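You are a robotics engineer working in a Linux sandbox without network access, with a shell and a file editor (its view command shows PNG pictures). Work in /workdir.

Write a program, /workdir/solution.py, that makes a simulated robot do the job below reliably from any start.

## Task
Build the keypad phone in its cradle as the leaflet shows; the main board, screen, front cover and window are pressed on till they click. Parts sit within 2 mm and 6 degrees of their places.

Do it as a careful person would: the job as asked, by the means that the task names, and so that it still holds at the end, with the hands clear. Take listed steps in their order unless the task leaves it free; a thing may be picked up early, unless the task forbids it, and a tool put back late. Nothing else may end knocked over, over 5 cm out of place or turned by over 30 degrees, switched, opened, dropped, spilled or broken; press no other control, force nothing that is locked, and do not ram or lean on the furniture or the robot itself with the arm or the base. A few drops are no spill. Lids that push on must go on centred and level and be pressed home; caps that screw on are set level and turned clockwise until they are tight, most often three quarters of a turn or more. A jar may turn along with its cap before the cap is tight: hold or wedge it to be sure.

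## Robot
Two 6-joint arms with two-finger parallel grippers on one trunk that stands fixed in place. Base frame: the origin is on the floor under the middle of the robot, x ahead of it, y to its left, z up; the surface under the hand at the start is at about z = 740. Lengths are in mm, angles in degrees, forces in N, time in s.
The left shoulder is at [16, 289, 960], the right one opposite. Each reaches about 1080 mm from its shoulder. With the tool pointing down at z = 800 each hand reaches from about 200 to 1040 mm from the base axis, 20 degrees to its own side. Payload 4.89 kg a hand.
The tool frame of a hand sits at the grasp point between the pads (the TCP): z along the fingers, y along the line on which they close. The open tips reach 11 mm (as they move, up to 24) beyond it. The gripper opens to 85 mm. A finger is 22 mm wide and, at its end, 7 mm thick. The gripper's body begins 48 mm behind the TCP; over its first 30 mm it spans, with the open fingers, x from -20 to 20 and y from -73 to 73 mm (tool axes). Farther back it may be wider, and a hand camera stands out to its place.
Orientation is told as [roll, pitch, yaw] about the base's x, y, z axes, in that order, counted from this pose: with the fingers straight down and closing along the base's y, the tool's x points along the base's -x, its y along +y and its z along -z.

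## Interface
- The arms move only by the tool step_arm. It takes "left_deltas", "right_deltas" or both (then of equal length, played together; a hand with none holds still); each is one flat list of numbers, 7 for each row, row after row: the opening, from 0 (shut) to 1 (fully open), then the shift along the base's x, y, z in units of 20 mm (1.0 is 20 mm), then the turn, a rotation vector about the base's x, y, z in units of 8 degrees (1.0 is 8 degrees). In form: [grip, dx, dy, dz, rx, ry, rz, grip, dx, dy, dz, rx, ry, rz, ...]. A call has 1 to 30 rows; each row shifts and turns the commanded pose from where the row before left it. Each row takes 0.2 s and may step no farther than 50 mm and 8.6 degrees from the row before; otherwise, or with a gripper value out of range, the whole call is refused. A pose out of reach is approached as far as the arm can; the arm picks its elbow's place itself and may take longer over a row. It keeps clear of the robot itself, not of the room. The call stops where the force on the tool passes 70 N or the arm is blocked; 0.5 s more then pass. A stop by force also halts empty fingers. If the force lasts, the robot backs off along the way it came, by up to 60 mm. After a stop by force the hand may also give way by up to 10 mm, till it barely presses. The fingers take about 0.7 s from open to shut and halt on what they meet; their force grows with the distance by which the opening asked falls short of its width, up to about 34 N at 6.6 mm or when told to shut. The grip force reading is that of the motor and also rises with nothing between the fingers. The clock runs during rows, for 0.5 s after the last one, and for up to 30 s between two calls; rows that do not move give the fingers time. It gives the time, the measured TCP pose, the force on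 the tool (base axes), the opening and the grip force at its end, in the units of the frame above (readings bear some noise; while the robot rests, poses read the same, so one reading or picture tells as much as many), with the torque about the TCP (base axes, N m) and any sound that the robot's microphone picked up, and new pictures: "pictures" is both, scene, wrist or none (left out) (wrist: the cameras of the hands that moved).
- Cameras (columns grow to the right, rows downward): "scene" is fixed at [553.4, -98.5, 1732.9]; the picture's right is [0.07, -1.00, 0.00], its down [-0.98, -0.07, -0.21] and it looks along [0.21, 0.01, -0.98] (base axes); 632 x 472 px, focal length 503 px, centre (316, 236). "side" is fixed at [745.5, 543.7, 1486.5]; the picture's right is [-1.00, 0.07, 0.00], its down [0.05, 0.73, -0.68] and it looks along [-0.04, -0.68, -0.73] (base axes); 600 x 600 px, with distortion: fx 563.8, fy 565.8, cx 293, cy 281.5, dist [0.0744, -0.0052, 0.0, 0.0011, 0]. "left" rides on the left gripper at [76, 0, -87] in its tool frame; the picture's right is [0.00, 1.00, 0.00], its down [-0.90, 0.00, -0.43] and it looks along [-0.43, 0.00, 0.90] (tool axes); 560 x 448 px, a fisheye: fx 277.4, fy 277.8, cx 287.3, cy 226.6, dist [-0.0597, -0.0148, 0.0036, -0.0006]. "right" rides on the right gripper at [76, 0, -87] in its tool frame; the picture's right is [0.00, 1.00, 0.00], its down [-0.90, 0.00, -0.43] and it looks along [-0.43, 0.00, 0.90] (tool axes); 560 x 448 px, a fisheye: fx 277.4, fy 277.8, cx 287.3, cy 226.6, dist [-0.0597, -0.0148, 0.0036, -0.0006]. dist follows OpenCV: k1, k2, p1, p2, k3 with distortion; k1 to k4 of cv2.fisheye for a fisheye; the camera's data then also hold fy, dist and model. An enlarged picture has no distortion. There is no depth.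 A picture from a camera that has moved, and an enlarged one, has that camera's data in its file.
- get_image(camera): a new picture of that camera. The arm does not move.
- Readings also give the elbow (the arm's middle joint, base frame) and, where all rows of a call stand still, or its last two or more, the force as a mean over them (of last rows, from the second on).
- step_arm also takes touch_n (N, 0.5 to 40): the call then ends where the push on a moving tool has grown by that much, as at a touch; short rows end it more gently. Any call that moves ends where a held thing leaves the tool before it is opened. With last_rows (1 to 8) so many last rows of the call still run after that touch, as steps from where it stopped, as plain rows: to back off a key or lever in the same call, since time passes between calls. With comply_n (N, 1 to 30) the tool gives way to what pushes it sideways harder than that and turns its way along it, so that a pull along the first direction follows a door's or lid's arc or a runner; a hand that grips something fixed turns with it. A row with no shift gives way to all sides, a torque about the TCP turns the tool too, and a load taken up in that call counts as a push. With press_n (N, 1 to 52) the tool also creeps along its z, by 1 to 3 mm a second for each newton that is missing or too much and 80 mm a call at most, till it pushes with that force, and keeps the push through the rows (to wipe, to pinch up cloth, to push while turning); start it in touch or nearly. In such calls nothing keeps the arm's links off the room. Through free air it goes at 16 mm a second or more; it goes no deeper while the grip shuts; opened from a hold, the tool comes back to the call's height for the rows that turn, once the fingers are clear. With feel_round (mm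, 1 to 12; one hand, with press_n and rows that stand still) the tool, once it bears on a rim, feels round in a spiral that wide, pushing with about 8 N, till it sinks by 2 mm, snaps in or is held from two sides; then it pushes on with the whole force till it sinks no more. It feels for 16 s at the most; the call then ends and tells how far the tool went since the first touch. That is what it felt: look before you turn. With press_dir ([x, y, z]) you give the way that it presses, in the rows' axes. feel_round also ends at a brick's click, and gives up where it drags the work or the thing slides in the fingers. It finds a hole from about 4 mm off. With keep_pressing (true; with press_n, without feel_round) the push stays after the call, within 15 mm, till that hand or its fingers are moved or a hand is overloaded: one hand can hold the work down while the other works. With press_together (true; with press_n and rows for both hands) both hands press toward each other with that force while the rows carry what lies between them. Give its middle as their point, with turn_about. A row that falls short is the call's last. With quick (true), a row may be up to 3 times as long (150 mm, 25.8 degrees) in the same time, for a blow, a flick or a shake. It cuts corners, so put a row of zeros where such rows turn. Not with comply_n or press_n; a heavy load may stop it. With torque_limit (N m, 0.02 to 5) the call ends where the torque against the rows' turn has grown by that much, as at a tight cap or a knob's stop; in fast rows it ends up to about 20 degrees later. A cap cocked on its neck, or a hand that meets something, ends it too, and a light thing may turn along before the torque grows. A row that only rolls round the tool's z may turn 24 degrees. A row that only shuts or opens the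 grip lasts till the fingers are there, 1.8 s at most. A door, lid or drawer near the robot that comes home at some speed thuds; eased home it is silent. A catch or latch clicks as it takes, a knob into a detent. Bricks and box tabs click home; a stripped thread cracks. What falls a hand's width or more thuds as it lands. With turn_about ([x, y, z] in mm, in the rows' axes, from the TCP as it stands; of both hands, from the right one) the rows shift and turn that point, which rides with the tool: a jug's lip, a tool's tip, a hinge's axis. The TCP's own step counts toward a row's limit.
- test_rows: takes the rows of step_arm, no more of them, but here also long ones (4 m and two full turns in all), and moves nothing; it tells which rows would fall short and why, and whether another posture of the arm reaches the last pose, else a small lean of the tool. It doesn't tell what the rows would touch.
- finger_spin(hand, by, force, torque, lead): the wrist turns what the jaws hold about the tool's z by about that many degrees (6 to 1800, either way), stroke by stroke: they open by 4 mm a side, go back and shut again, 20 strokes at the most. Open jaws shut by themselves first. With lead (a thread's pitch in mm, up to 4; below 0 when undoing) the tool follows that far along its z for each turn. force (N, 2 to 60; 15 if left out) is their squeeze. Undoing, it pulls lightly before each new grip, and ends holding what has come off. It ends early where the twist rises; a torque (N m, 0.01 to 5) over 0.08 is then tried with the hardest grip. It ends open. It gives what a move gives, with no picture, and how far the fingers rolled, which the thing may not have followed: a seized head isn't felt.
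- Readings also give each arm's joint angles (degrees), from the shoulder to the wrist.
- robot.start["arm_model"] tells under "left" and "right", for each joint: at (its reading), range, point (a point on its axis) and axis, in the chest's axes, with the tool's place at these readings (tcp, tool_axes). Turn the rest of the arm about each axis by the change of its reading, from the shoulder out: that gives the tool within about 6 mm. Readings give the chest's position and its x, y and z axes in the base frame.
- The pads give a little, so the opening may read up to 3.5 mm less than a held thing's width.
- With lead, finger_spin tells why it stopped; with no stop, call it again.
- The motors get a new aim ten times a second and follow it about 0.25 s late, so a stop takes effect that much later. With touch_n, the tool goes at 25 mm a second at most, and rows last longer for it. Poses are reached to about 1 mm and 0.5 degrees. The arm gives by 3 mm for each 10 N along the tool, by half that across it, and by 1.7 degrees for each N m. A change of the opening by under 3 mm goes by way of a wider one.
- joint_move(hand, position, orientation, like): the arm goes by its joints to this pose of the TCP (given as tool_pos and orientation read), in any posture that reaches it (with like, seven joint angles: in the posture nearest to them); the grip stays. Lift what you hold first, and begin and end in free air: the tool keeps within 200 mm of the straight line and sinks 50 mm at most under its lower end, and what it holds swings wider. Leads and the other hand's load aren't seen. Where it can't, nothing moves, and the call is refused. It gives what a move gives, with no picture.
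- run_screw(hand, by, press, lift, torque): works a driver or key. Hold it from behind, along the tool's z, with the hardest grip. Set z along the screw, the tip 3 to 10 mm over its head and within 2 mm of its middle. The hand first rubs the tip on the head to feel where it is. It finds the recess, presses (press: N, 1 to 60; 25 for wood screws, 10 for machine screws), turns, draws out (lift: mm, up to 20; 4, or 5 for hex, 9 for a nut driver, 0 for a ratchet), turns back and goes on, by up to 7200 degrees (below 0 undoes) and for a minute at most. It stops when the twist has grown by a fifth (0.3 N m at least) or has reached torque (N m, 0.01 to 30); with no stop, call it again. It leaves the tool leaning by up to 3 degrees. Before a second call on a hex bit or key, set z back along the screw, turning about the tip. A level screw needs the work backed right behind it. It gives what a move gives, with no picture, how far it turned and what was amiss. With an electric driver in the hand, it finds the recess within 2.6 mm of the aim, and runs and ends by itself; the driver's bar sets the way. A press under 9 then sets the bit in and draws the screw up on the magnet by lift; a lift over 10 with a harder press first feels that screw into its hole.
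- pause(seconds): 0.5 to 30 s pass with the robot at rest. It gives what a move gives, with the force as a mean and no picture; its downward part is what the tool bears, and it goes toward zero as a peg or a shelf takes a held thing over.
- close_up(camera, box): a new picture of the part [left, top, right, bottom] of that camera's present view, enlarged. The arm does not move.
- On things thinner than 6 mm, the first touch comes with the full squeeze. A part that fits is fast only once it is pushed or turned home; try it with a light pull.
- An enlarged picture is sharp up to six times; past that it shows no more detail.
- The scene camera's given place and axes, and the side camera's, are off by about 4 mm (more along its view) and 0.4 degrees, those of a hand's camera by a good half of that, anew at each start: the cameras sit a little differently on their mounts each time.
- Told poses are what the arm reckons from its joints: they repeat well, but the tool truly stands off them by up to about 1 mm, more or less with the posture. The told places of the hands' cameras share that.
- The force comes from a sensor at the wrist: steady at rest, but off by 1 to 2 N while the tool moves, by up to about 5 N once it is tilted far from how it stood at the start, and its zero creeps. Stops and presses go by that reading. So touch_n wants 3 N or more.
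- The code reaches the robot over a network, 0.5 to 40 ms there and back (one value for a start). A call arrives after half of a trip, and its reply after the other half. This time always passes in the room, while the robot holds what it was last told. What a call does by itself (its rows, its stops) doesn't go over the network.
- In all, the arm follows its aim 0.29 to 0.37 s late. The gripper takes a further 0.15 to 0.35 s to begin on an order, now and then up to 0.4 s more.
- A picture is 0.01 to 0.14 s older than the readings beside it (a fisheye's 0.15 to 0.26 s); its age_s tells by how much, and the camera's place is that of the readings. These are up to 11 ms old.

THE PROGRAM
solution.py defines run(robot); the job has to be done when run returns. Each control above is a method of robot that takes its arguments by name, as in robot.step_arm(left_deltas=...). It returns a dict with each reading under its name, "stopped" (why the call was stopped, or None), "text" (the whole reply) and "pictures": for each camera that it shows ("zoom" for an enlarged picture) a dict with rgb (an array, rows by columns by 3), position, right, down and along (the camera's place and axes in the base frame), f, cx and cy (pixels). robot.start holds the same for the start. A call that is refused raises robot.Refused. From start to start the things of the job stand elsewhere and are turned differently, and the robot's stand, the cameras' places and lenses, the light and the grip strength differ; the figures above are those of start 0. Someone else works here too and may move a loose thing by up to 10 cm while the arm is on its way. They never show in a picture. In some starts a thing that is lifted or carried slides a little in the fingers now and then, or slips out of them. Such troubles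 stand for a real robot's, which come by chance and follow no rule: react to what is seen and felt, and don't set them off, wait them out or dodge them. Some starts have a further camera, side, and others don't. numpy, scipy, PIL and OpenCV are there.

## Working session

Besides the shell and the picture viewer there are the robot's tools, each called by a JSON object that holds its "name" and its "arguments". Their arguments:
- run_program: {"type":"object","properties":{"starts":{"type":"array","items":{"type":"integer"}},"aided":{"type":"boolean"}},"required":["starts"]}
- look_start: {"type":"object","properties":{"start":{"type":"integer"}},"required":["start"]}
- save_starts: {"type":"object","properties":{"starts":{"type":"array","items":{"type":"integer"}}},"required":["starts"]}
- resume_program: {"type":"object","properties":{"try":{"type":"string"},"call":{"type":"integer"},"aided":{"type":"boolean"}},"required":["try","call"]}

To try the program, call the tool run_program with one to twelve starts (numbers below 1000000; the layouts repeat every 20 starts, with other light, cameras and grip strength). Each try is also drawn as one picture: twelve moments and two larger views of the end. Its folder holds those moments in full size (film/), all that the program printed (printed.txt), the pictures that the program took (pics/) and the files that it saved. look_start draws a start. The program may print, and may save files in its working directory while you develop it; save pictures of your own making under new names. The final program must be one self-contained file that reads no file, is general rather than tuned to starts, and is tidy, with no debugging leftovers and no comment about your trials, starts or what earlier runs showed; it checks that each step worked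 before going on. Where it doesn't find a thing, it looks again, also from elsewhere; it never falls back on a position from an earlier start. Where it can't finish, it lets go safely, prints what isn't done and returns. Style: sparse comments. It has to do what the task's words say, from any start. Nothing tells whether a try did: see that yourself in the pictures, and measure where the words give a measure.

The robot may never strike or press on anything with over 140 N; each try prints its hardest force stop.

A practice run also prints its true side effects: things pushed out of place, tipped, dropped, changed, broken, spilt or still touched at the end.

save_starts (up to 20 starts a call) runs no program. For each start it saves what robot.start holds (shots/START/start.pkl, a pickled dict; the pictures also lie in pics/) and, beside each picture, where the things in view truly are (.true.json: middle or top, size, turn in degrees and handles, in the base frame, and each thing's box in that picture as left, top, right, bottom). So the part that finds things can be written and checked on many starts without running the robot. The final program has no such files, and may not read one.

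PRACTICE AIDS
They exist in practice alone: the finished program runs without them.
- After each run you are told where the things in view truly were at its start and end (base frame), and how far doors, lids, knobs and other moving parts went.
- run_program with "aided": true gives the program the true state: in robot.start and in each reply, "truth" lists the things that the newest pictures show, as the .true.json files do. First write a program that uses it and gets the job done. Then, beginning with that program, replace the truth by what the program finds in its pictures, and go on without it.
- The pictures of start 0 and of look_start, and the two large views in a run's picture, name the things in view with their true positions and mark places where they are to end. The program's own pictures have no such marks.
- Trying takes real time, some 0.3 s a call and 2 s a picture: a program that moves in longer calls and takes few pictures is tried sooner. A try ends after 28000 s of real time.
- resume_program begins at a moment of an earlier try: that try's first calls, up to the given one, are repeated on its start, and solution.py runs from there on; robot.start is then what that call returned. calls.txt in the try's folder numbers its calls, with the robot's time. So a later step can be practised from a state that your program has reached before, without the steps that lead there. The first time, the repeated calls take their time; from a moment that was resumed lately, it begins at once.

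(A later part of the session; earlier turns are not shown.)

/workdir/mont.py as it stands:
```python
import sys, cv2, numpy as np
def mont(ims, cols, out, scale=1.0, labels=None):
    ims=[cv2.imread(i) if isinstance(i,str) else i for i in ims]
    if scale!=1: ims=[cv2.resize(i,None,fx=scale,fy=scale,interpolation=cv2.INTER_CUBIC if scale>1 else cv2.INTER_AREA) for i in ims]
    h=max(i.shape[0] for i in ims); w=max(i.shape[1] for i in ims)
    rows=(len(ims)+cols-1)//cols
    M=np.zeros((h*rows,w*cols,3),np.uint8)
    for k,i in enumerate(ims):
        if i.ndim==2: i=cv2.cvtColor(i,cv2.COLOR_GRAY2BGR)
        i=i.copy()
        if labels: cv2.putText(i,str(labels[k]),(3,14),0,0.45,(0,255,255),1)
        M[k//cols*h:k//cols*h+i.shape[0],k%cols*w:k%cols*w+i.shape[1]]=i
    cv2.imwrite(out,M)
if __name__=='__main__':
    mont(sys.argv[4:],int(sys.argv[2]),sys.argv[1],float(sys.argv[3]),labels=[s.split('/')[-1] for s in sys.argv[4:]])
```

```bash
cd /workdir && cat parts/c_vision.py parts/d_arm.py
```

```text
# ---------------------------------------------------------------- vision

class View:
    """An enlarged picture of a hand camera, placed by the hand's pose and the camera's mount."""

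    def __init__(self, picture, hand, width, mount):
        self.image = cv2.GaussianBlur(picture['rgb'].astype(np.float32), (0, 0), 0.8)
        self.focal = picture['f']
        self.centre = np.array([picture['cx'], picture['cy']])
        self.hand = hand
        u, _, v = np.linalg.svd([picture['right'], picture['down'], picture['along']])
        self.axes_in_hand = u @ v @ hand[:3, :3]
        self.set_mount(mount)
        slope = np.linalg.norm(self.image[::3, 1:] - self.image[::3, :-1], axis=2)
        self.noise = max(0.5, float(np.median(slope)))
        tip, gap = tip_length(width), width / 2
        self.boxes = [(hand, (-12, gap - 0.1, -tip - 0.5), (12, gap + 11, 12)),
                      (hand, (-12, -gap - 11, -tip - 0.5), (12, 0.1 - gap, 12)),
                      (hand, (-20, -75, 12), (20, 75, 90))]

    def set_mount(self, mount):
        self.eye = apply(self.hand, CAMERA + mount[:3])
        self.axes = self.axes_in_hand @ (self.hand @ frame(0, 0, 0, *mount[3:]))[:3, :3].T

    def project(self, points):
        v = (points - self.eye) @ self.axes.T
        return self.centre + self.focal * v[..., :2] / np.maximum(v[..., 2:], 1.0)

    def pixel_size(self, point):
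        return np.linalg.norm(point - self.eye) / self.focal

    def sample(self, pixels, image=None):
        pixels = pixels.astype(np.float32)
        return cv2.remap(self.image if image is None else image, pixels[..., 0], pixels[..., 1],
                         cv2.INTER_LINEAR, borderMode=cv2.BORDER_REPLICATE)

    def shows(self, points, boxes=(), margin=3):
        """Which points lie in the picture, with neither the fingers nor these boxes before them."""
        pixels = self.project(points)
        free = ((pixels > margin) & (pixels < np.array(self.image.shape[1::-1]) - margin)).all(1)
        for pose, low, high in (*self.boxes, *boxes):
            inverse = np.linalg.inv(pose)
            eye = apply(inverse, self.eye)
            ray = apply(inverse, points) - eye + 1e-9
            a, b = (low - eye) / ray, (high - eye) / ray
            enter, leave = np.minimum(a, b).max(1), np.maximum(a, b).min(1)
            free &= (enter > leave) | (enter > 1) | (leave < 0)
        return free


def facing_edges(view, edges, pose):
    points = apply(pose, edges[:, :3])
    normals = edges[:, 3:5] @ pose[:3, :2].T
    sight = view.eye - points
    towards = (normals * sight).sum(1) / np.linalg.norm(sight, axis=1)
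    keep = (edges[:, 5] == 0) | (edges[:, 5] * towards > np.where(edges[:, 5] > 0, 0.08, 0.0))
    return edges[keep], points[keep], normals[keep]


def match_edges(view, edges, pose, reach, boxes=()):
    """For each visible model point, the nearest strong edge across it within reach (mm)."""
    edges, points, normals = facing_edges(view, edges, pose)
    size = view.pixel_size(pose[:3, 3])
    span = max(2.0, reach / size)
    keep = view.shows(points, boxes, span + 4)
    if not keep.any():
        return np.zeros((0, 3)), np.zeros((0, 2)), np.zeros((0, 2)), np.zeros(0)
    edges, points, normals = edges[keep], points[keep], normals[keep]
    pixels = view.project(points)
    along = view.project(points + 0.1 * np.cross(pose[:3, 2], normals)) - pixels
    along /= np.linalg.norm(along, axis=1)[:, None]
    across = np.c_[-along[:, 1], along[:, 0]]
    steps = np.arange(-np.ceil(span) - 1, np.ceil(span) + 1.1, 0.5)
    line = pixels[:, None] + steps[None, :, None] * across[:, None]
    profile = sum(view.sample(line + k * along[:, None]) for k in (-1.5, 0, 1.5)) / 3
    change = profile[:, 2:] - profile[:, :-2]
    slope = np.linalg.norm(change, axis=2)
    slope[edges[:, 6:7] * change.sum(2) > 0] = 0
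    before, here, after, steps = slope[:, :-2], slope[:, 1:-1], slope[:, 2:], steps[2:-2]
    merit = np.sqrt(here) * np.exp(-1.4 * (steps / span) ** 2)
    merit *= (here > before) & (here >= after) & (here > 1.0 + 1.5 * view.noise)
    at = np.arange(len(points)), merit.argmax(1)
    bend = np.minimum(before[at] - 2 * here[at] + after[at], -1e-6)
    offset = steps[at[1]] + 0.25 * np.clip((before[at] - after[at]) / bend, -1, 1)
    found = merit[at] > 0
    misses = np.where(found, offset * size, np.inf)
    return edges[found, :3], (pixels + offset[:, None] * across)[found], across[found] * size, misses


def edge_errors(view, match, pose):
    model, pixels, across, _ = match
    return ((view.project(apply(pose, model)) - pixels) * across).sum(1)


def improve(errors, x, sigma, scale):
    """Robust Gauss-Newton steps on errors(x), with a prior about zero of spread sigma."""
    for _ in range(3):
        r = errors(x)
        jacobian = np.stack([(errors(x + 1e-3 * e) - r) / 1e-3 for e in np.eye(len(x))], 1)
        weighted = jacobian.T / (1 + (r / scale) ** 2) / 0.25 ** 2
        x = x - np.linalg.solve(weighted @ jacobian + np.diag(sigma ** -2.0), weighted @ r + x / sigma ** 2)
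    return x


def reaches(first, size):
    last = max(0.3, 2 * size)
    return [*np.geomspace(max(first, last), last, 4), last]


def fit(view, edges, guess, sigma, reach=1.5, boxes=()):
    """The pose at which the edges lie on the picture's, and the share of them that do."""
    size = view.pixel_size(guess[:3, 3])
    x, sigma = np.zeros(6), np.array(sigma, float)
    for r in reaches(reach, size):
        match = match_edges(view, edges, guess @ frame(*x), r, boxes)
        x = improve(lambda x: edge_errors(view, match, guess @ frame(*x)), x, sigma, r / 4)
    pose = guess @ frame(*x)
    return pose, agreement(view, edges, pose, boxes)


def agreement(view, edges, pose, boxes=()):
    size = view.pixel_size(pose[:3, 3])
    misses = match_edges(view, edges, pose, max(0.4, 2 * size), boxes)[3]
    return np.sum(np.abs(misses) < max(0.2, size)) / max(len(misses), 15)


def search(view, edges, middle, radius, yaws, cell, count=4):
    """Level poses within radius of middle (a pose's origin) at which the edges match best."""
    top = middle[2] + np.median(edges[:, 2])
    border = int(np.linalg.norm(edges[:, :2], axis=1).max() / cell + 8 / cell + 2)
    inner = 2 * int(radius / cell) + 1
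    axis = (np.arange(inner + 2 * border) - inner // 2 - border) * cell
    grid = np.stack(np.broadcast_arrays(middle[0] + axis[None], middle[1] + axis[:, None], top), -1)
    blur = 0.4 * cell / view.pixel_size(middle)
    flat = view.sample(view.project(grid), cv2.GaussianBlur(view.image, (0, 0), max(blur, 0.3)))
    slopes = cv2.Sobel(flat, -1, 1, 0) / 8 + 1j * cv2.Sobel(flat, -1, 0, 1) / 8
    energy = (np.abs(slopes) ** 2).sum(2) + (3.0 + 2 * view.noise) ** 2
    unsigned = (slopes ** 2).sum(2) / energy
    signed = slopes.sum(2) / np.sqrt(3 * energy)
    signed *= np.abs(unsigned) / (np.abs(signed) + 0.1)
    turns = np.exp(-2j * np.pi * np.arange(24) / 24)
    maps = [[cv2.GaussianBlur(field.real.astype(np.float32), (0, 0), 0.7) for field in fields]
            for fields in ((unsigned * t ** 2 for t in turns), (-signed * t for t in turns))]
    best, best_yaw = np.full((inner, inner), -1, np.float32), np.zeros((inner, inner))
    for yaw in yaws:
        seen, points, normals = facing_edges(view, edges, frame(*middle, yaw))
        points = view.eye + (points - view.eye) * (top - view.eye[2]) / (points[:, 2:] - view.eye[2])
        cells = np.clip(np.round((points - middle)[:, :2] / cell).astype(int) + border, 0, 2 * border)
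        bins = np.round(np.arctan2(normals[:, 1], normals[:, 0]) * 12 / np.pi + 12 * (seen[:, 6] < 0))
        score = np.zeros_like(best)
        for (u, v), k, contrast in zip(cells, bins.astype(int) % 24, seen[:, 6]):
            score += maps[int(contrast != 0)][k][v:v + inner, u:u + inner]
        score /= len(cells)
        best_yaw[score > best] = yaw
        best = np.maximum(best, score)
    poses = []
    for _ in range(count):
        v, u = np.unravel_index(best.argmax(), best.shape)
        if best[v, u] > 0.15:
            poses.append(frame(*grid[v + border, u + border, :2], middle[2], best_yaw[v, u]))
        cv2.circle(best, (int(u), int(v)), 5, -1, -1)
    return poses


COLOURS = {  # ranges of hue, saturation and value
    'red': (-20, 15, 0.22, 1, 0.2, 2), 'orange': (14, 38, 0.22, 1, 0.3, 2), 'yellow': (34, 85, 0.12, 1, 0.35, 2),
    'tan': (28, 65, 0.12, 0.7, 0.3, 2), 'green': (95, 195, 0.14, 1, 0.12, 2), 'blue': (200, 255, 0.12, 1, 0.1, 2),
    'grey': (-60, 300, 0, 0.25, 0.45, 2), 'black': (-60, 300, 0, 0.6, 0, 0.52), 'dull': (-60, 300, 0, 0.22, 0, 2)}


def coloured(view, points, names):
    hsv = cv2.cvtColor(view.sample(view.project(points)[None]) / 255, cv2.COLOR_RGB2HSV)[0]
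    hsv[:, 0] = wrap(hsv[:, 0] - 120) + 120
    ranges = np.array([COLOURS[name] for name in names])
    return ((hsv >= ranges[:, ::2]) & (hsv <= ranges[:, 1::2])).all(1)


def crispness(view, edges, pose, boxes=()):
    """How clearly the picture has edges along the model's, from 0 to 1."""
    edges, points, normals = facing_edges(view, edges, pose)
    step = max(0.15, view.pixel_size(pose[:3, 3]))
    seen = view.shows(points, boxes)
    across, along = (np.diff(view.sample(view.project(np.stack([points - step * d, points + step * d]))), axis=0)[0]
                     for d in (normals, np.cross(pose[:3, 2], normals)))
    across[edges[:, 6] * across.sum(1) > 0] = 0
    across, along = (across ** 2).sum(1), (along ** 2).sum(1)
    return ((across - along) / (across + along + (5 + 4 * view.noise) ** 2))[seen].sum() / max(seen.sum(), len(seen) / 3)


def likeness(view, part, pose):
    points = apply(pose, [patch[:3] for patch in part.colours])
    right = coloured(view, points, [patch[3] for patch in part.colours])[view.shows(points)]
    shape = max(0.0, crispness(view, part.outline, pose)) * agreement(view, part.outline, pose)
    return np.sqrt(shape) * (right.mean() ** 1.5 if len(right) else 0.0)


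def on_bench(view, part, pose):
    """The share of bare mat or kit board round a part; the leaflet's drawings have little."""
    ring = apply(pose, rect(0, 0, -4, part.size[0] + 16, part.size[1] + 16, step=6)[:, :3])
    return np.mean(coloured(view, ring, ['green']) | coloured(view, ring, ['dull']))


def spot(view, part, guess, radius, turn=180.0, height=None, taken=None):
    """Likeness and pose of the best match within radius and turn of the guess.

    With taken, the places of other parts, it must lie apart from these on the bench.
    """
    cell = max(1.1 * view.pixel_size(guess[:3, 3]), part.radius / 35, radius / 150)
    turn = min(turn, part.period / 2)
    yaws = yaw_of(guess) + np.linspace(-turn, turn, 2 * int(np.radians(turn) * part.radius / cell / 1.2) + 1)
    sigma = (3, 3, height or part.radius / 40, 0.01 if part.period < 5 else 4, 0.01, 0.01)
    poses = search(view, part.outline, guess[:3, 3], radius, yaws, cell, 2 if taken is None else 6)
    if turn > 90:
        poses += [pose @ frame(yaw=180) for pose in poses]
    best = 0.0, guess
    for pose in poses:
        if any(other.covers(place, pose[:3, 3]) for other, place in (taken or {}).items()):
            continue
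        pose = fit(view, part.outline, pose, sigma, 2 * cell)[0]
        score = likeness(view, part, pose)
        if taken is not None:
            score *= min(1.0, on_bench(view, part, pose) + 0.35)
        if score > best[0]:
            best = score, pose
    return best


# ---------------------------------------------------------------- the arms

class Trouble(Exception):
    """A step did not work; it may be tried again."""


CRUISE = 806.0  # TCP height at which fingers and load clear all that lies on the bench


def numbers(pose):
    roll, pitch, yaw = Rotation.from_matrix(pose[:3, :3]).as_euler('xyz', degrees=True)
    return np.array([*pose[:3, 3], yaw, pitch, roll])


class Arm:
    """Aims and readings are x, y, z, yaw, pitch and roll of the TCP."""

    def __init__(self, robot, name):
        self.robot, self.name = robot, name
        self.shoulder = np.array(robot.start['arm_model'][name]['point'][0][:2]) + robot.start['chest position'][:2]
        self.lens = robot.start['pictures'][name]
        self.mount = np.zeros(6)
        self.cradle = None  # as this arm reckons it
        self.parked = False
        self.opening = 85.0
        self.read(robot.start)
        self.aim = self.measured.copy()

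    def read(self, reply):
        self.reply = reply
        self.measured = np.r_[reply[self.name + '_tool_pos'], reply[self.name + '_orientation'][::-1]]
        self.pose = frame(*self.measured)
        self.width = reply[self.name + '_grip_width']
        self.force = np.array(reply[self.name + '_force'])

    @property
    def tip_height(self):
        return self.measured[2] - tip_length(self.width)

    def spare_reach(self, point):
        span = 100 + np.sqrt(817.0 ** 2 - (max(point[2], CRUISE) - 718) ** 2)
        return np.hypot(span, 127) - np.linalg.norm(point[:2] - self.shoulder)

    def within_reach(self, pose, margin=15):
        pose = pose.copy()
        inward = self.shoulder - pose[:2, 3]
        pose[:2, 3] += inward / np.linalg.norm(inward) * max(0, margin - self.spare_reach(pose[:3, 3]))
        return pose

    def play(self, aims, **options):
        """Runs one row for each aim; returns why it stopped, if it did."""
        self.parked = False
        for first in range(0, len(aims), 30):
            rows = []
            for aim in aims[first:first + 30]:
                step = np.round(aim - self.aim, 1)
                turn = frame(*self.aim + step)[:3, :3] @ frame(*self.aim)[:3, :3].T
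                rows += [np.clip((self.opening + 0.4) / 85, 0, 1) if self.opening else 0, *step[:3] / 20,
                         *Rotation.from_matrix(turn).as_rotvec(degrees=True) / 8]
                self.aim = self.aim + step
            self.read(self.robot.step_arm(**{self.name + '_deltas': [float(v) for v in rows]}, **options))
            trace(self, len(rows) // 7, options)  #DEV
            if self.reply['stopped']:
                return self.reply['stopped']
        return None

    def wait(self, rows=2, **options):
        return self.play([self.aim] * rows, **options)

    def follow(self, aims):
        stop = self.play([*aims, aims[-1], aims[-1]])
        if not stop and np.abs(self.measured - self.aim).max() > 1.2:
            stop = self.wait(3)
        miss = self.measured - self.aim
        if stop or np.abs(miss).max() > 3.0:
            self.aim = self.measured.copy()
            raise Trouble(f'the {self.name} arm did not get there ({stop or "it fell short"})')
        self.aim = self.aim + np.where(np.abs(miss) > 0.9, 0.7, 0.12) * miss

    def move(self, *poses, step=45.0):
        aims = [self.aim]
        for goal in map(numbers, poses):
            leg = goal - aims[-1]
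            count = int(max(np.linalg.norm(leg[:3]) / step, np.abs(leg[3:]).sum() / 8.2)) + 1
            aims += list(np.linspace(aims[-1], goal, count + 1)[1:])
        self.follow(aims[1:])

    def travel(self, pose, opening=None):
        """Goes up, across and down; the fingers open or shut on the way."""
        here = frame(*self.aim)
        top = max(CRUISE, here[2, 3], pose[2, 3])
        self.opening = self.opening if opening is None else opening
        self.move(raised(here, top - here[2, 3]), raised(pose, top - pose[2, 3]), pose)

    def settle(self, pose, tolerance):
        """The arm stops anywhere in its dead band, so it comes at the pose anew until it is close."""
        goal, tolerance = numbers(pose), np.array(tolerance, float)
        for attempt in range(25):
            off = np.abs(self.measured - goal) > tolerance * 1.04 ** attempt
            if not off.any():
                break
            sign = (-1) ** attempt
            away = goal + off * (2.4 + attempt * 0.37 % 1.2) * np.array([sign, sign, 1, sign / 2, sign / 2, sign / 2])
            self.follow([away, *np.linspace(away, goal, 4)])

    def lower(self, depth, force=3.0, step=1.0):
        """Goes down by depth at most; tells whether it met something."""
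        aims = np.linspace(self.aim, self.aim - [0, 0, depth, 0, 0, 0], int(depth / step) + 2)[1:]
        stop = self.play([*aims, aims[-1]], touch_n=force)
        if stop:
            self.aim[2] = self.measured[2]
        return bool(stop)

    def rise(self, height):
        self.move(raised(frame(*self.aim), height), step=6.0)

    def set_opening(self, opening):
        self.opening = opening
        self.wait(3)

    def park(self):
        if not self.parked:
            self.travel(frame(self.shoulder[0] + 370, self.shoulder[1] * 1.12, TABLE + 240), 85.0)
            self.parked = True

    def look(self, points):
        """An enlarged picture that takes in these points."""
        down = np.array([0.9025, 0, 0.4306])
        v = apply(np.linalg.inv(self.pose), points) - CAMERA - self.mount[:3]
        v = v @ np.array([(0, 1, 0), down, np.cross((0, 1, 0), down)]).T
        off_axis = np.linalg.norm(v[:, :2], axis=1) + 1e-9
        angle = np.arctan2(off_axis, v[:, 2])
        bent = angle * np.polyval([*self.lens['dist'][::-1], 1], angle ** 2)
        pixels = self.lens['f'] * v[:, :2] * (bent / off_axis)[:, None] + (self.lens['cx'], self.lens['cy'])
        limits = np.array(self.lens['rgb'].shape[1::-1])
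        half = np.clip(np.ptp(pixels, axis=0) / 2 + 3, 40, limits / 2)
        middle = np.clip((pixels.min(0) + pixels.max(0)) / 2, half, limits - half)
        box = [int(v) for v in (*(middle - half), *(middle + half))]
        picture = self.robot.close_up(camera=self.name, box=box)['pictures']['zoom']
        keep(picture, self, box)  #DEV
        return View(picture, self.pose, self.width, self.mount)


def around(point, radius):
    return point + radius * disc(0, 0, 0, 1, 12)[:, :3]


#DEV{
SHOTS = []
TAG = ['']
CALLS = [0]


def log(*a):
    with open('log.txt', 'a') as f:
        print(*a, file=f)


def keep(picture, arm, box):
    CALLS[0] += 1
    m = {k: v for k, v in picture.items() if k != 'rgb'}
    m.update(png=cv2.imencode('.png', picture['rgb'])[1], hand=arm.pose, w=arm.width, mount=arm.mount.copy(), arm=arm.name, tag=TAG[0], box=box)
    SHOTS.append(m)
    log(f'    [picture {len(SHOTS) - 1} {TAG[0]} box {box} f {picture["f"]}]')


def trace(arm, rows, options):
    CALLS[0] += 1
    r = arm.reply
    extra = {k: v for k, v in r.items() if k not in ('text', 'pictures', 'stopped', 't') and not k.startswith(('left', 'right', 'chest', 'truth'))}
    log(f'      #{CALLS[0]} {arm.name[0]} t={r["t"]:.1f} n={rows} at', np.round(arm.measured, 1), 'err', np.round(arm.measured - arm.aim, 1), 'F', arm.force, f'o={arm.opening:.1f} w={arm.width} g={r[arm.name + "_grasp_force"]}', options or '', (r['stopped'] or '')[:110], extra or '')
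    if 'press_n' in options: log('        TEXT', [l for l in r['text'].splitlines() if not l.startswith(('left', 'right', 'chest', 't:'))])


def dump():
    pickle.dump(SHOTS, open('shots.pkl', 'wb'))


np.set_printoptions(suppress=True, linewidth=250, precision=2)
#DEV}
```

```bash
cd /workdir && cat parts/e_job.py build.py off.py show.py
```

```text
# ---------------------------------------------------------------- the job

FOUND = 0.45  # the least likeness at which a thing counts as seen


class Job:
    def __init__(self, robot):
        self.arms = [Arm(robot, 'left'), Arm(robot, 'right')]
        self.places = {}                  # where each thing was last seen
        self.seats = {CRADLE: np.eye(4)}  # the built parts, in the cradle's frame

    def use(self, arm):
        for other in self.arms:
            if other is not arm:
                other.park()
        return arm

    def nearest_arm(self, point):
        return max(self.arms, key=lambda arm: arm.spare_reach(point))

    # ------------------------------------------------------------ finding things

    def overlook(self, place, radius):
        arm = self.use(self.nearest_arm(place[:3, 3]))
        arm.travel(arm.within_reach(frame(*place[:3, 3] + (-40, 0, 1.5 * radius))), 85.0)
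        return arm.look(around(place[:3, 3], radius))

    def others(self, part):
        return {other: place for other, place in self.places.items() if other is not part and other not in self.seats}

    def survey(self, parts, xs, ys):
        TAG[0] = 'survey'  #DEV
        tiles = [frame(x, y, TABLE + 7, -90) for y in ys for x in xs]
        views = [self.overlook(tile, 190) for tile in tiles]
        missing = []
        for part in parts:
            matches = [spot(view, part, tile, 125, taken=self.others(part)) for view, tile in zip(views, tiles)]
            score, pose = max(matches, key=lambda match: match[0])
            log('  seen', part.name, np.sort([m[0] for m in matches])[::-1][:4], numbers(pose)[:4])  #DEV
            if score > FOUND:
                self.places[part] = pose
            else:
                missing.append(part)
        return missing

    def find(self, parts):
        missing = self.survey(parts, (580, 800), (330, 110, -110, -330))
        if missing:
            missing = self.survey(missing, (470, 690, 890), (440, 220, 0.1, -220, -440))
        if missing:
            raise Trouble(f'the {missing[0].name} is not to be seen')

    def seek(self, part):
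        """Looks for a part about its last place, then all over the bench."""
        TAG[0] = 'seek ' + part.name  #DEV
        last = self.places[part]
        for x, y in ((0, 0), (0, 1), (0, -1), (-1, 0), (1, 0), (1, 1), (-1, 1), (-1, -1), (1, -1)):
            tile = frame(last[0, 3] + 90 * x, last[1, 3] + 110 * y, TABLE + 8, yaw_of(last))
            score, pose = spot(self.overlook(tile, 100), part, tile, 100 - part.radius / 2, taken=self.others(part))
            log('  seek', part.name, round(score, 2), numbers(pose)[:4])  #DEV
            if score > FOUND + 0.1:
                self.places[part] = pose
                return
        self.find([part])

    def locate(self, arm, part, yaw, height=0.0):
        """A close look at a part; if it has been moved, it is sought before the step is given up."""
        TAG[0] = 'locate ' + part.name  #DEV
        last = self.places[part]
        arm.travel(arm.within_reach(frame(*last[:2, 3], CRUISE + height, yaw) @ frame(40)), 0.0 if part.small else 60.0)
        view = arm.look(around(last[:3, 3], part.radius + 14))
        score, pose = spot(view, part, last, 14, 12, 3.0)
        log('  locate', part.name, round(score, 2), numbers(pose), 'moved', numbers(between(last, pose))[:4])  #DEV
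        if score < FOUND:
            self.seek(part)
            raise Trouble(f'the {part.name} was not where it had been')
        self.places[part] = pose
        return view

    def feel(self, arm, pose, point, yaw):
        """How much higher than thought this point of a part is, by a touch of the shut fingers."""
        point = apply(pose, point)
        arm.travel(frame(*point[:2], point[2] + 9 + tip_length(0), yaw), 0.0)
        if not arm.lower(20):
            raise Trouble('the fingers felt nothing')
        excess = arm.tip_height - point[2]
        arm.rise(8)
        return excess

    def calibrate(self, arm, part):
        """Finds how the hand's camera sits, from a touch and from views round a large thing."""
        views, matches = [], []
        for yaw, height in ((-90, 0), (90, 0), (0, 90), (0, 0)):
            view = self.locate(self.use(arm), part, yaw, height)
            pose = fit(view, part.edges, self.places[part], (3, 3, 3, 3, 1, 1))[0]
            views.append(view)
            matches.append(match_edges(view, part.edges, pose, 0.4))
        pose = self.places[part]
        pose = raised(pose, self.feel(arm, pose, part.feel, yaw))

        def errors(x):
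            for view in views:
                view.set_mount(x[6:])
            return np.concatenate([edge_errors(v, m, pose @ frame(*x[:6])) for v, m in zip(views, matches)])

        x = np.zeros(12)
        for scale in (4, 1, 0.25):
            x = improve(errors, x, np.array([9, 9, 0.002, 5, 0.05, 0.05, 4, 4, 4, 0.4, 0.4, 0.4]), scale)
        log('CAL', arm.name, part.name, 'mount', x[6:], 'pose', numbers(pose @ frame(*x[:6])), 'median', np.median(np.abs(errors(x))).round(3))  #DEV
        if np.median(np.abs(errors(x))) > 0.3:
            raise Trouble('the views do not agree')
        arm.mount, self.places[part] = x[6:], pose @ frame(*x[:6])
        if part is CRADLE:
            arm.cradle = self.places[part]

    def see_phone(self, arm, part, held=None):
        """The present pose of the part's seat, from a picture of the cradle and what it holds."""
        corners = apply(arm.cradle, CRADLE.outline[:, :3])
        seat = (arm.cradle @ self.seat_of(part))[:3, 3]
        view = arm.look(corners[np.linalg.norm(corners - seat, axis=1) < 105])
        cradle, hosts = arm.cradle, [part.host]
        while hosts[0] is not CRADLE:
            hosts.insert(0, hosts[0].host)
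        top = (part, arm.pose @ held) if held is not None else (part, arm.cradle @ self.seat_of(part))
        for host in hosts:
            later = [*self.seats][[*self.seats].index(host) + 1:]
            boxes = [p.box(cradle @ self.seats[p]) for p in later] + [top[0].box(top[1], 1.2)]
            guess = cradle @ self.seats[host]
            sigma = (1, 1, 0.1, 0.5, 0.05, 0.05) if host is CRADLE else (0.2, 0.2, 0.1, 0.2, 0.05, 0.05)
            pose, share = fit(view, host.edges, guess, sigma, 2.0 if host is CRADLE else 0.8, boxes)
            log('  phone:', host.name, round(share, 2), numbers(between(guess, pose)))  #DEV
            if host is CRADLE:
                cradle = pose
            elif share > 0.4:
                self.seats[host] = between(cradle, pose)
        return cradle @ self.seat_of(part), view

    def seat_of(self, part):
        return self.seats[part.host] @ frame(*part.seat)

    # ------------------------------------------------------------ handling

    def plan(self, part):
        """The hand's pose on the part, and the turn by which the part may go in."""
        width, tips = part.grip
        phone, lying = yaw_of(self.places[CRADLE]), yaw_of(self.places[part])
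        options = []
        for half in (0, 180):
            for turn in (0, 180) if part.period < 360 else (0,):
                yaws = wrap(np.array([lying, phone + turn]) + part.turn + half)
                cost = np.abs(yaws).max() // 125 * 10 + turn / 60 + (wrap(half + turn) != 0) * np.sign(part.seat[0])
                cost += np.abs(yaws[0]) / 200
                shift = part.shift if turn == 0 else -part.shift
                options.append((cost, frame(shift, 0, tips + tip_length(width), part.turn + half), turn))
        return min(options, key=lambda option: option[0])[1:]

    def pick(self, arm, part, hold):
        """Takes the part; returns its pose in the hand."""
        width = part.grip[0]
        view = self.locate(arm, part, yaw_of(self.places[part] @ hold))
        pose = self.places[part]
        excess = self.feel(arm, pose, part.feel, yaw_of(pose @ hold))
        sight = pose[:3, 3] - view.eye
        pose = frame(*sight * excess / sight[2]) @ pose
        pose, share = fit(view, part.edges, pose, (2, 2, 0.002, 0.02 if part.period < 5 else 3, 0.01, 0.01))
        log('  felt', round(excess, 2), 'pose', numbers(pose), round(share, 2))  #DEV
        self.places[part] = pose
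        goal = level(pose) @ hold
        arm.opening = width + 9
        arm.move(raised(frame(*arm.aim), 2), raised(goal, part.size[2] + 4), step=10)
        if arm.lower(arm.aim[2] - goal[2, 3], step=2.0):
            arm.rise(15)
            raise Trouble(f'the fingers met something by the {part.name}')
        arm.settle(goal, (2, 2, 0.2, 2, 2, 2))
        arm.set_opening(width - 3)
        held = between(arm.pose, pose)
        log('  held', numbers(held), 'w', arm.width)  #DEV
        held = frame(held[0, 3], 0, held[2, 3], -yaw_of(hold))
        arm.rise(12)
        return held

    def see_hold(self, arm, part, held):
        guess = arm.pose @ held
        view = arm.look(around(guess[:3, 3], part.radius + 6))
        score, pose = spot(view, part, guess, 8, 3, 0.01)
        tilt = 0.3 if part.small else 2.0
        pose = frame(*pose[:3, 3] - guess[:3, 3]) @ guess
        pose, share = fit(view, part.edges, pose, (1, 1, 0.03, 0.02 if part.period < 5 else 1, tilt, tilt), 1.0)
        log('  in hand', round(score, 2), round(share, 2), numbers(between(guess, pose)))  #DEV
        if score < 0.3:
            raise Trouble(f'the {part.name} is not in the hand')
        return between(arm.pose, pose)

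    def place(self, arm, part, held, turn):
        TAG[0] = 'place ' + part.name  #DEV
        above = frame(0, 0, part.hover, turn)
        arm.travel(arm.cradle @ self.seat_of(part) @ above @ np.linalg.inv(held))
        held = self.see_hold(arm, part, held)
        seat = self.see_phone(arm, part, held)[0]
        goal = seat @ above @ np.linalg.inv(held)
        log('  correction', numbers(between(arm.pose, goal)))  #DEV
        angle = np.degrees(0.2 / part.radius)
        arm.settle(goal, (0.17, 0.17, 1, angle, 2 * angle, 2 * angle))
        touched = arm.lower(part.hover + 2)
        miss = numbers(between(seat @ frame(yaw=turn), arm.pose @ held))
        log('  DOWN', part.name, touched, miss, 'tips', round(arm.tip_height - (arm.pose @ held)[2, 3], 2), 'F', arm.force)  #DEV
        arm.set_opening(part.grip[0] + 2.5)
        arm.rise(14)
        return seat

    def press(self, arm, part, seat):
        for x, y, z, opening, turn in part.presses:
            point = apply(seat, (x, y, z))
            arm.travel(frame(*point[:2], point[2] + 8 + tip_length(opening), arm.aim[3]), opening)
            arm.lower(12)
            log('  before press', round(arm.tip_height - point[2], 2))  #DEV
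            for force in (8, 14, 20, 28, 36, 45, 52):
                arm.wait(8, press_n=force)
                log('  press', force, round(arm.tip_height - point[2], 2))  #DEV
                if 'click' in arm.reply['text']:
                    break
            arm.aim[2] = arm.measured[2]
            arm.play([arm.aim + (0, 0, 12, 0, 0, 0)] * 4)
            arm.aim = arm.measured.copy()

    def inspect(self, arm, part):
        TAG[0] = 'inspect ' + part.name  #DEV
        seat = arm.cradle @ self.seat_of(part)
        arm.travel(arm.within_reach(frame(*seat[:2, 3], CRUISE, arm.aim[3]) @ frame(25)), 85.0)
        seat, view = self.see_phone(arm, part)
        tilt = 0.3 if part.small else 1.0
        edges = part.edges[part.edges[:, 5] == 0]
        pose, share = fit(view, edges, seat, (1, 1, 0.05, 0.02 if part.period < 5 else 2, tilt, tilt), 1.5)
        log('  INSPECT', part.name, round(share, 2), round(likeness(view, part, pose), 2), numbers(between(seat, pose)))  #DEV
        self.seats[part] = self.seat_of(part) @ between(seat, pose)

    def fit_in(self, part):
        log('PART', part.name)  #DEV
        if part not in self.places:
            self.places[part] = self.kit
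            self.seek(part)
        hold, turn = self.plan(part)
        points = [self.places[part][:3, 3], (self.places[CRADLE] @ self.seat_of(part))[:3, 3]]
        able = [arm for arm in self.arms if arm.cradle is not None]
        arm = self.use(max(able, key=lambda arm: min(map(arm.spare_reach, points))))
        held = self.pick(arm, part, hold)
        seat = self.place(arm, part, held, turn)
        if part.presses:
            self.press(arm, part, seat)
        else:
            excess = self.feel(arm, seat, np.add(part.feel, (part.shift, 0, 0)), arm.aim[3])
            log('  TAP', part.name, round(excess, 2))  #DEV
        self.inspect(arm, part)

    def build(self):
        self.find([CRADLE] + [part for part in ORDER if not part.small])
        self.places[CRADLE] = self.places[CRADLE] @ frame(yaw=180 * (wrap(yaw_of(self.places[CRADLE])) > 0))
        if abs(wrap(yaw_of(self.places[NUMBER_KEYS]) - yaw_of(self.places[SCREEN]))) > 90:
            self.places[NUMBER_KEYS] = self.places[NUMBER_KEYS] @ frame(yaw=180)
        middle = (self.places[BATTERY] + self.places[BOARD])[:3, 3] / 2
        self.kit = frame(*middle, yaw_of(self.places[BATTERY]))
        for arm in self.arms:
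            if arm.spare_reach(self.places[CRADLE][:3, 3]) > 5:
                self.calibrate(arm, CRADLE)
        for part in ORDER:
            self.fit_in(part)


def run(robot):
    job = Job(robot)
    try:
        job.build()
    except Trouble as trouble:
        print(trouble)
    finally:
        dump()  #DEV
    for arm in job.arms:
        arm.park()
"""build.py [dev|final] [main file]: joins parts/*.py into src.py and solution.py"""
import sys,glob,re
mode=sys.argv[1] if len(sys.argv)>1 else 'dev'
files=sorted(glob.glob('/workdir/parts/*.py'))
s=''.join(open(f).read() for f in files)
open('/workdir/src.py','w').write(s)
for extra in sys.argv[2:]: s+='\n\n'+open(extra).read()
if mode=='final':
    s=re.sub(r'#DEV\{.*?#DEV\}\n','',s,flags=re.S)
    s=''.join(l for l in s.splitlines(True) if '#DEV' not in l)
    s=re.sub(r'\n{4,}','\n\n\n',s).rstrip()+'\n'
if mode!='src': open('/workdir/solution.py','w').write(s)
import importlib,pickle,sys,time
import numpy as np,cv2
import src
from src import *
from mont import mont
np.set_printoptions(suppress=True,linewidth=200,precision=2)
def hand_of(m): return frame(*m['tp'],m['to'][2],m['to'][1],m['to'][0])
def view_of(m,mount=np.zeros(6)): return View(m,hand_of(m),m['w'],mount)
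def draw(view,items,scale=1.,boxes=()):
    im=cv2.resize(np.clip(view.image,0,255).astype(np.uint8)[:,:,::-1],None,fx=scale,fy=scale,interpolation=cv2.INTER_CUBIC)
    for edges,pose in items:
        e,P,N=facing_edges(view,edges,pose); ok=view.shows(P,boxes)
        for u in view.project(P[ok]): cv2.circle(im,tuple(int(v) for v in np.round(((u+.5)*scale-.5)*16)),14,(255,0,255),-1,cv2.LINE_AA,4)
    return im
def six(T):
    e=Rotation.from_matrix(T[:3,:3]).as_euler('xyz',degrees=True); return np.r_[T[:3,3],e[::-1]]
def shots(run):
    S=pickle.load(open(f'/workdir/runs/{run}/shots.pkl','rb'))
    for m in S: m['rgb']=cv2.imdecode(m['png'],1)
    return S
def sview(m,mount=None): return View(m,m['hand'],m['w'],m['mount'] if mount is None else mount)
TN={'back shell':SHELL,'slim battery':BATTERY,'round loudspeaker':SPEAKER,'vibration motor':MOTOR,'square camera':LENS,'torch lamp':TORCH,'earpiece':EARPIECE,'microphone':MIC,'number keypad':NUMBER_KEYS,'call keypad':CALL_KEYS,'main board':BOARD,'small screen':SCREEN,'front cover':COVER,'screen window':WINDOW}
def tposes(i):
    import dev
    return {TN[k]:frame(*t['centre'][:2],t['foot_top_z'][0],t['yaw']) for k,t in dev.truth(i%20).items() if k in TN}
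"""show.py run i j k ...: montage of kept pictures"""
from off import *
import glob
S=shots(glob.glob(f'runs/{sys.argv[1]}*')[0][5:]); I=[int(a) for a in sys.argv[2:]]
mont([S[i]['rgb'][:,:,::-1] for i in I],min(3,len(I)) if len(I)<7 else 4,'v/a.png',.9 if len(I)<7 else .7,[f"{i} {S[i]['tag']}" for i in I])
```

```bash
cd /workdir; cat dev.py mont.py; ls runs; grep -v picture runs/017_start3/log.txt | tail -60
```

```text
import json, glob, numpy as np, pickle, cv2
from mont import mont
def truth(i):
    T={}
    for f in glob.glob(f'/workdir/shots/{i}/pics/*.true.json'):
        for t in json.load(open(f))['things']: T[t['name']]=t
    return T
def start(i): return pickle.load(open(f'/workdir/shots/{i}/start.pkl','rb'))
def proj(c,P):
    v=(np.asarray(P,float)-c['position'])@np.array([c['right'],c['down'],c['along']]).T
    x,y,z=v[...,0],v[...,1],v[...,2]; m=c.get('model'); fy=c.get('fy',c['f'])
    if m=='fisheye':
        r=np.hypot(x,y)+1e-9; th=np.arctan2(r,z); k=c['dist']; td=th*(1+k[0]*th**2+k[1]*th**4+k[2]*th**6+k[3]*th**8); a,b=td*x/r,td*y/r
    else:
        a,b=x/z,y/z
        if m:
            k=c['dist']; r2=a*a+b*b; s=1+k[0]*r2+k[1]*r2*r2+k[4]*r2**3
            a,b=a*s+2*k[2]*a*b+k[3]*(r2+2*a*a),b*s+k[2]*(r2+2*b*b)+2*k[3]*a*b
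    return np.stack([c['cx']+c['f']*a,c['cy']+fy*b],-1)
def ortho(c,x0,x1,y0,y1,z,res):
    X,Y=np.meshgrid(np.arange(x1,x0,-res),np.arange(y1,y0,-res),indexing='ij')
    U=proj(c,np.stack([X,Y,np.full_like(X,z,dtype=float)],-1)).astype(np.float32)
    return cv2.remap(c['rgb'],U[...,0],U[...,1],cv2.INTER_LINEAR)
import sys, cv2, numpy as np
def mont(ims, cols, out, scale=1.0, labels=None):
    ims=[cv2.imread(i) if isinstance(i,str) else i for i in ims]
    if scale!=1: ims=[cv2.resize(i,None,fx=scale,fy=scale,interpolation=cv2.INTER_CUBIC if scale>1 else cv2.INTER_AREA) for i in ims]
    h=max(i.shape[0] for i in ims); w=max(i.shape[1] for i in ims)
    rows=(len(ims)+cols-1)//cols
    M=np.zeros((h*rows,w*cols,3),np.uint8)
    for k,i in enumerate(ims):
        if i.ndim==2: i=cv2.cvtColor(i,cv2.COLOR_GRAY2BGR)
        i=i.copy()
        if labels: cv2.putText(i,str(labels[k]),(3,14),0,0.45,(0,255,255),1)
        M[k//cols*h:k//cols*h+i.shape[0],k%cols*w:k%cols*w+i.shape[1]]=i
    cv2.imwrite(out,M)
if __name__=='__main__':
    mont(sys.argv[4:],int(sys.argv[2]),sys.argv[1],float(sys.argv[3]),labels=[s.split('/')[-1] for s in sys.argv[4:]])
002_start0
003_start11
004_start0
005_start0
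006_start3
007_start3
008_start0
008_start1
008_start2
008_start3
008_start4
008_start5
008_start6
008_start7
008_start8
008_start9
009_start9
010_start9
011_start3
012_start9
013_start9
014_start3
015_start3
016_start0
016_start1
016_start11
016_start12
016_start2
016_start3
016_start4
016_start5
016_start6
016_start7
016_start8
016_start9
017_start3
018_start3
      #30 l t=84.6 n=4 at [688.3  11.6 783.3  -0.3  -0.1   0.2] err [-0.1  0.3 -0.5 -0.3 -0.1  0.1] F [ 0.3  0.  -0.2] o=0.0 w=0.0 g=24.9   
CAL left cradle mount [ 1.96 -1.02 -1.04  0.55 -0.01 -0.26] pose [690.52   9.83 751.82 -89.31  -0.06   0.01] median 0.096
      #31 l t=89.2 n=20 at [430.  469.7 979.6   0.1   0.2   0. ] err [-0.1 -0.6 -0.4  0.1  0.2  0. ] F [-0.1 -0.3  0.2] o=85.0 w=85.3 g=0.0   
      #32 r t=94.0 n=19 at [690.5 -29.9 806.2 -90.    0.1  -0.2] err [ 0.   0.2  0.2  0.   0.1 -0.2] F [0.4 0.4 0.3] o=60.0 w=60.5 g=0.1   
  locate cradle 0.99 [692.42   9.78 751.66 -89.98  -0.     0.  ] moved [ 0.07  1.9  -0.16 -0.67]
      #34 r t=99.9 n=26 at [692.8  49.5 806.4  89.7   0.2   0.2] err [ 0.4 -0.3  0.4 -0.3  0.2  0.2] F [ 0.3 -0.6  0.1] o=60.0 w=60.5 g=0.1   
  locate cradle 0.99 [687.79   9.4  751.65 -89.97  -0.    -0.  ] moved [ 0.38 -4.63 -0.    0.  ]
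      #36 r t=103.8 n=16 at [728.1   9.4 896.1   0.2  -0.2   0. ] err [ 0.3  0.   0.1  0.2 -0.2 -0. ] F [0.2 0.3 0.4] o=60.0 w=60.5 g=0.0   
  locate cradle 0.99 [690.28  11.45 751.14 -89.93  -0.     0.  ] moved [-2.05  2.49 -0.52  0.04]
      #38 r t=105.7 n=6 at [730.3  11.6 806.1   0.2   0.   -0.1] err [ 0.   0.1  0.1  0.2 -0.  -0.1] F [ 0.7 -0.2  0.4] o=60.0 w=60.5 g=0.1   
  locate cradle 0.99 [689.36  11.81 751.33 -89.94  -0.     0.  ] moved [-0.36 -0.91  0.19 -0.01]
      #40 r t=108.2 n=5 at [689.1  11.8 784.    0.2   0.   -0.1] err [-0.3  0.  -0.3  0.2 -0.  -0.1] F [0.7 0.  0.3] o=0.0 w=0.0 g=25.7   
      #41 r t=111.1 n=22 at [689.4  11.8 774.8   0.2   0.   -0.1] err [ 0.1  0.  10.5  0.2 -0.  -0.1] F [0.4 0.  1. ] o=0.0 w=0.0 g=25.8 {'touch_n': 3.0} stopped in row 12 (right hand): the force on the tool changed by as much as was asked; the commanded pose now  {'stopped in row 12 (right hand)': "the force on the tool changed by as much as was asked; the commanded pose now lies on the row's line, as far along as the tool got"}
      #42 r t=112.5 n=4 at [689.4  11.9 782.9   0.2   0.   -0.1] err [ 0.1  0.1  0.1  0.2 -0.  -0.1] F [ 0.1 -0.3 -0.6] o=0.0 w=0.0 g=25.3   
CAL right cradle mount [ 1.91 -3.33 -0.11  0.66  0.51  0.23] pose [690.04   9.57 750.82 -89.31   0.01  -0.04] median 0.094
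PART back shell
      #43 r t=117.3 n=21 at [ 429.7 -470.9  980.4   -0.1    0.1    0. ] err [-0.4 -0.4  0.4 -0.1  0.1  0. ] F [ 0.6  0.1 -0.2] o=85.0 w=85.3 g=0.1   
      #44 l t=121.9 n=18 at [613.5  19.4 805.9 -38.5   0.3  -0.2] err [ 0.  -0.2 -0.1  0.   0.3 -0.2] F [ 0.1  0.3 -0.1] o=60.0 w=60.5 g=0.0   
  locate back shell 0.63 [585.87  43.88 740.45 -40.13  -0.    -0.  ] moved [ 3.3   1.73 -0.63 -1.59]
      #46 l t=124.6 n=6 at [576.5  51.9 774.7 -40.2   0.2  -0.2] err [-0.2  0.3 -0.3 -0.1  0.2 -0.2] F [ 0.3 -0.1  0.2] o=0.0 w=0.0 g=24.2   
      #47 l t=127.6 n=22 at [576.6  51.7 765.4 -40.2   0.2  -0.2] err [-0.1  0.1 10.5 -0.1  0.1 -0.1] F [-0.3  0.   0.5] o=0.0 w=0.0 g=21.8 {'touch_n': 3.0} stopped in row 12 (left hand): the force on the tool changed by as much as was asked; the commanded pose now l {'stopped in row 12 (left hand)': "the force on the tool changed by as much as was asked; the commanded pose now lies on the row's line, as far along as the tool got"}
      #48 l t=128.9 n=4 at [576.5  52.1 773.  -40.2   0.2  -0.2] err [-0.2  0.5 -0.4 -0.1  0.1 -0.1] F [ 0.   0.2 -0.7] o=0.0 w=0.0 g=23.5   
  felt -0.53 pose [586.11  43.43 739.92 -40.06  -0.    -0.  ] 0.49
      #49 l t=130.6 n=5 at [586.   42.8 772.  -40.2   0.2  -0.2] err [-0.2 -0.6  0.2 -0.2  0.2 -0.2] F [-0.3  0.6  0.3] o=59.0 w=59.1 g=0.0   
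      #50 l t=132.3 n=6 at [586.   42.8 762.1 -40.2   0.2  -0.2] err [-0.1 -0.5  0.  -0.1  0.2 -0.2] F [-0.2  0.3  0.3] o=59.0 w=59.1 g=0.1 {'touch_n': 3.0}  
      #51 l t=134.3 n=3 at [586.1  42.8 762.  -40.    0.1  -0.1] err [-0.  -0.5 -0.1  0.1  0.1 -0.1] F [-0.1  0.1  0.5] o=47.0 w=50.0 g=7.2   
  held [ -0.36   0.53 -22.08  -0.06  -0.1    0.1 ] w 50.0
      #52 l t=135.9 n=5 at [586.3  43.  773.9 -40.    0.1  -0.1] err [ 0.2 -0.3 -0.2  0.1  0.1 -0.1] F [-0.4  0.  -0.7] o=47.0 w=50.0 g=7.1   
      #53 l t=138.7 n=11 at [690.9   9.  782.  -89.    0.1   0. ] err [ 0.3 -0.5  0.1  0.4  0.2  0. ] F [-0.2  0.2 -0.1] o=47.0 w=50.0 g=6.6   
  in hand 0.71 0.52 [-0.45  1.24  0.    0.36 -1.26  1.38]
  phone: cradle 1.0 [ 0.69  1.15  0.12 -0.02  0.02 -0.  ]
  correction [ 1.12  0.05  0.02 -0.71  1.11 -1.38]
      #56 l t=140.8 n=7 at [691.2   7.7 781.8 -89.5   1.2  -1.3] err [ 0.2 -0.2 -0.2  0.2 -0.   0.1] F [0.  0.1 0.3] o=47.0 w=50.0 g=7.2   
      #57 l t=142.8 n=7 at [691.1   7.9 782.  -89.7   1.2  -1.3] err [ 0.1 -0.  -0.1 -0.  -0.   0.1] F [-0.4 -0.3 -0.2] o=47.0 w=50.0 g=7.3   
      #58 l t=145.6 n=12 at [691.2   7.9 774.  -89.7   1.2  -1.2] err [ 0.2 -0.   2.  -0.  -0.   0.2] F [-0.5  0.2  0.9] o=47.0 w=50.0 g=7.2 {'touch_n': 3.0} stopped in row 11 (left hand): the force on the tool changed by as much as was asked; the commanded pose now l {'stopped in row 11 (left hand)': "the force on the tool changed by as much as was asked; the commanded pose now lies on the row's line, as far along as the tool got"}
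  DOWN back shell True [-0.01  0.3  -0.02  0.01 -0.01  0.18] tips 1.26 F [-0.5  0.2  0.9]
      #59 l t=146.8 n=3 at [691.2   7.9 774.  -89.7   1.2  -1.3] err [ 0.2 -0.   0.  -0.  -0.   0.1] F [0.  0.3 0. ] o=52.5 w=52.4 g=0.0   
      #60 l t=148.4 n=5 at [691.    7.9 788.1 -89.7   1.2  -1.3] err [-0.  -0.   0.1 -0.  -0.   0.1] F [-0.4  0.2 -0.8] o=52.5 w=52.9 g=0.0   
      #61 l t=150.0 n=5 at [691.3  21.3 785.8 -89.7   0.   -0.1] err [-0.2  0.1 -0.6 -0.  -0.  -0.1] F [ 0.3 -0.5  0.4] o=0.0 w=0.0 g=25.3   
      #62 l t=153.1 n=22 at [691.5  21.1 777.4 -89.7   0.   -0.1] err [ 0.  -0.1 11.1 -0.  -0.  -0.1] F [-0.1 -0.3  0.4] o=0.0 w=0.0 g=21.9 {'touch_n': 3.0} stopped in row 13 (left hand): the force on the tool changed by as much as was asked; the commanded pose now l {'stopped in row 13 (left hand)': "the force on the tool changed by as much as was asked; the commanded pose now lies on the row's line, as far along as the tool got"}
      #63 l t=154.4 n=4 at [691.3  21.  784.8 -89.7   0.   -0.1] err [-0.2 -0.2 -0.6 -0.  -0.  -0.1] F [-0.5  0.4 -0.3] o=0.0 w=0.0 g=25.6   
  TAP back shell -0.01
      #64 l t=156.0 n=5 at [691.1 -15.2 805.8 -89.7   0.1   0.1] err [ 0.4  0.  -0.2 -0.   0.1  0.1] F [-0.2  0.   0. ] o=85.0 w=85.3 g=0.1   
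  phone: cradle 1.0 [ 0.03  0.64  0.11 -0.06  0.02  0.  ]
  INSPECT back shell 0.83 0.81 [ 0.33 -0.13  0.08  0.29 -1.   -0.95]
PART battery
      #66 l t=162.3 n=26 at [726.4 285.4 805.9  83.    0.2   0. ] err [-0.4 -0.1 -0.1 -0.   0.2 -0. ] F [ 0.  -0.5 -0.4] o=60.0 w=60.5 g=0.1   
  locate battery 0.91 [723.62 245.15 750.83 -96.36  -0.     0.  ] moved [0.47 1.71 3.09 0.65]
      #68 l t=164.9 n=5 at [724.  245.  788.8  83.5   0.1   0. ] err [ 0.3 -0.2  0.  -0.1  0.1 -0. ] F [-0.4  0.2  0.5] o=0.0 w=0.0 g=25.1   
      #69 l t=167.9 n=22 at [723.1 245.1 779.9  83.5   0.1   0.1] err [-0.6 -0.1 11.1 -0.1  0.1  0.1] F [-0.1  0.   0.8] o=0.0 w=0.0 g=24.5 {'touch_n': 3.0} stopped in row 12 (left hand): the force on the tool changed by as much as was asked; the commanded pose now l {'stopped in row 12 (left hand)': "the force on the tool changed by as much as was asked; the commanded pose now lies on the row's line, as far along as the tool got"}
      #70 l t=169.2 n=4 at [723.5 245.  787.5  83.5   0.1   0. ] err [-0.2 -0.2 -0.4 -0.1  0.1 -0. ] F [-0.2  0.1 -0.5] o=0.0 w=0.0 g=25.0   
  felt 0.08 pose [723.63 245.12 750.92 -96.39  -0.     0.  ] 0.64
      #71 l t=170.6 n=4 at [723.4 245.1 786.1  83.5   0.1   0. ] err [-0.2 -0.  -0.3 -0.1  0.1 -0. ] F [-0.3  0.3  0.3] o=43.0 w=43.2 g=0.2   
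      #72 l t=172.4 n=6 at [723.3 245.  777.4  83.5   0.1   0.1] err [-0.3 -0.1 -0.  -0.1  0.1  0.1] F [ 0.1 -0.2  0.3] o=43.0 w=43.2 g=0.0 {'touch_n': 3.0}  
      #73 l t=174.0 n=3 at [723.4 245.1 777.7  83.5   0.1   0. ] err [-0.2 -0.   0.3 -0.1  0.1 -0. ] F [0.7 0.  0.6] o=31.0 w=31.6 g=0.7   
  held [   0.1    -0.22  -26.78 -179.89    0.1     0.  ] w 31.6
      #74 l t=175.6 n=5 at [723.4 245.  789.1  83.5   0.1   0.1] err [-0.2 -0.1 -0.3 -0.1  0.1  0.1] F [ 0.   0.5 -0.6] o=31.0 w=31.3 g=0.1   
      #75 l t=178.0 n=9 at [690.3  31.8 788.3  90.9   0.9   1.2] err [-0.3  0.2  0.5 -0.1 -0.2  0.3] F [-0.2  0.3  0. ] o=31.0 w=31.3 g=0.0   
  in hand 0.03 0.29 [ 6.93 -2.91 -0.17 -0.32 -0.7  -0.11]
      #77 l t=182.7 n=20 at [430.  470.2 980.2   0.2  -0.1   0.1] err [-0.1 -0.   0.2  0.2 -0.1  0.1] F [ 0.  -0.5  0.2] o=85.0 w=84.8 g=0.1   
```

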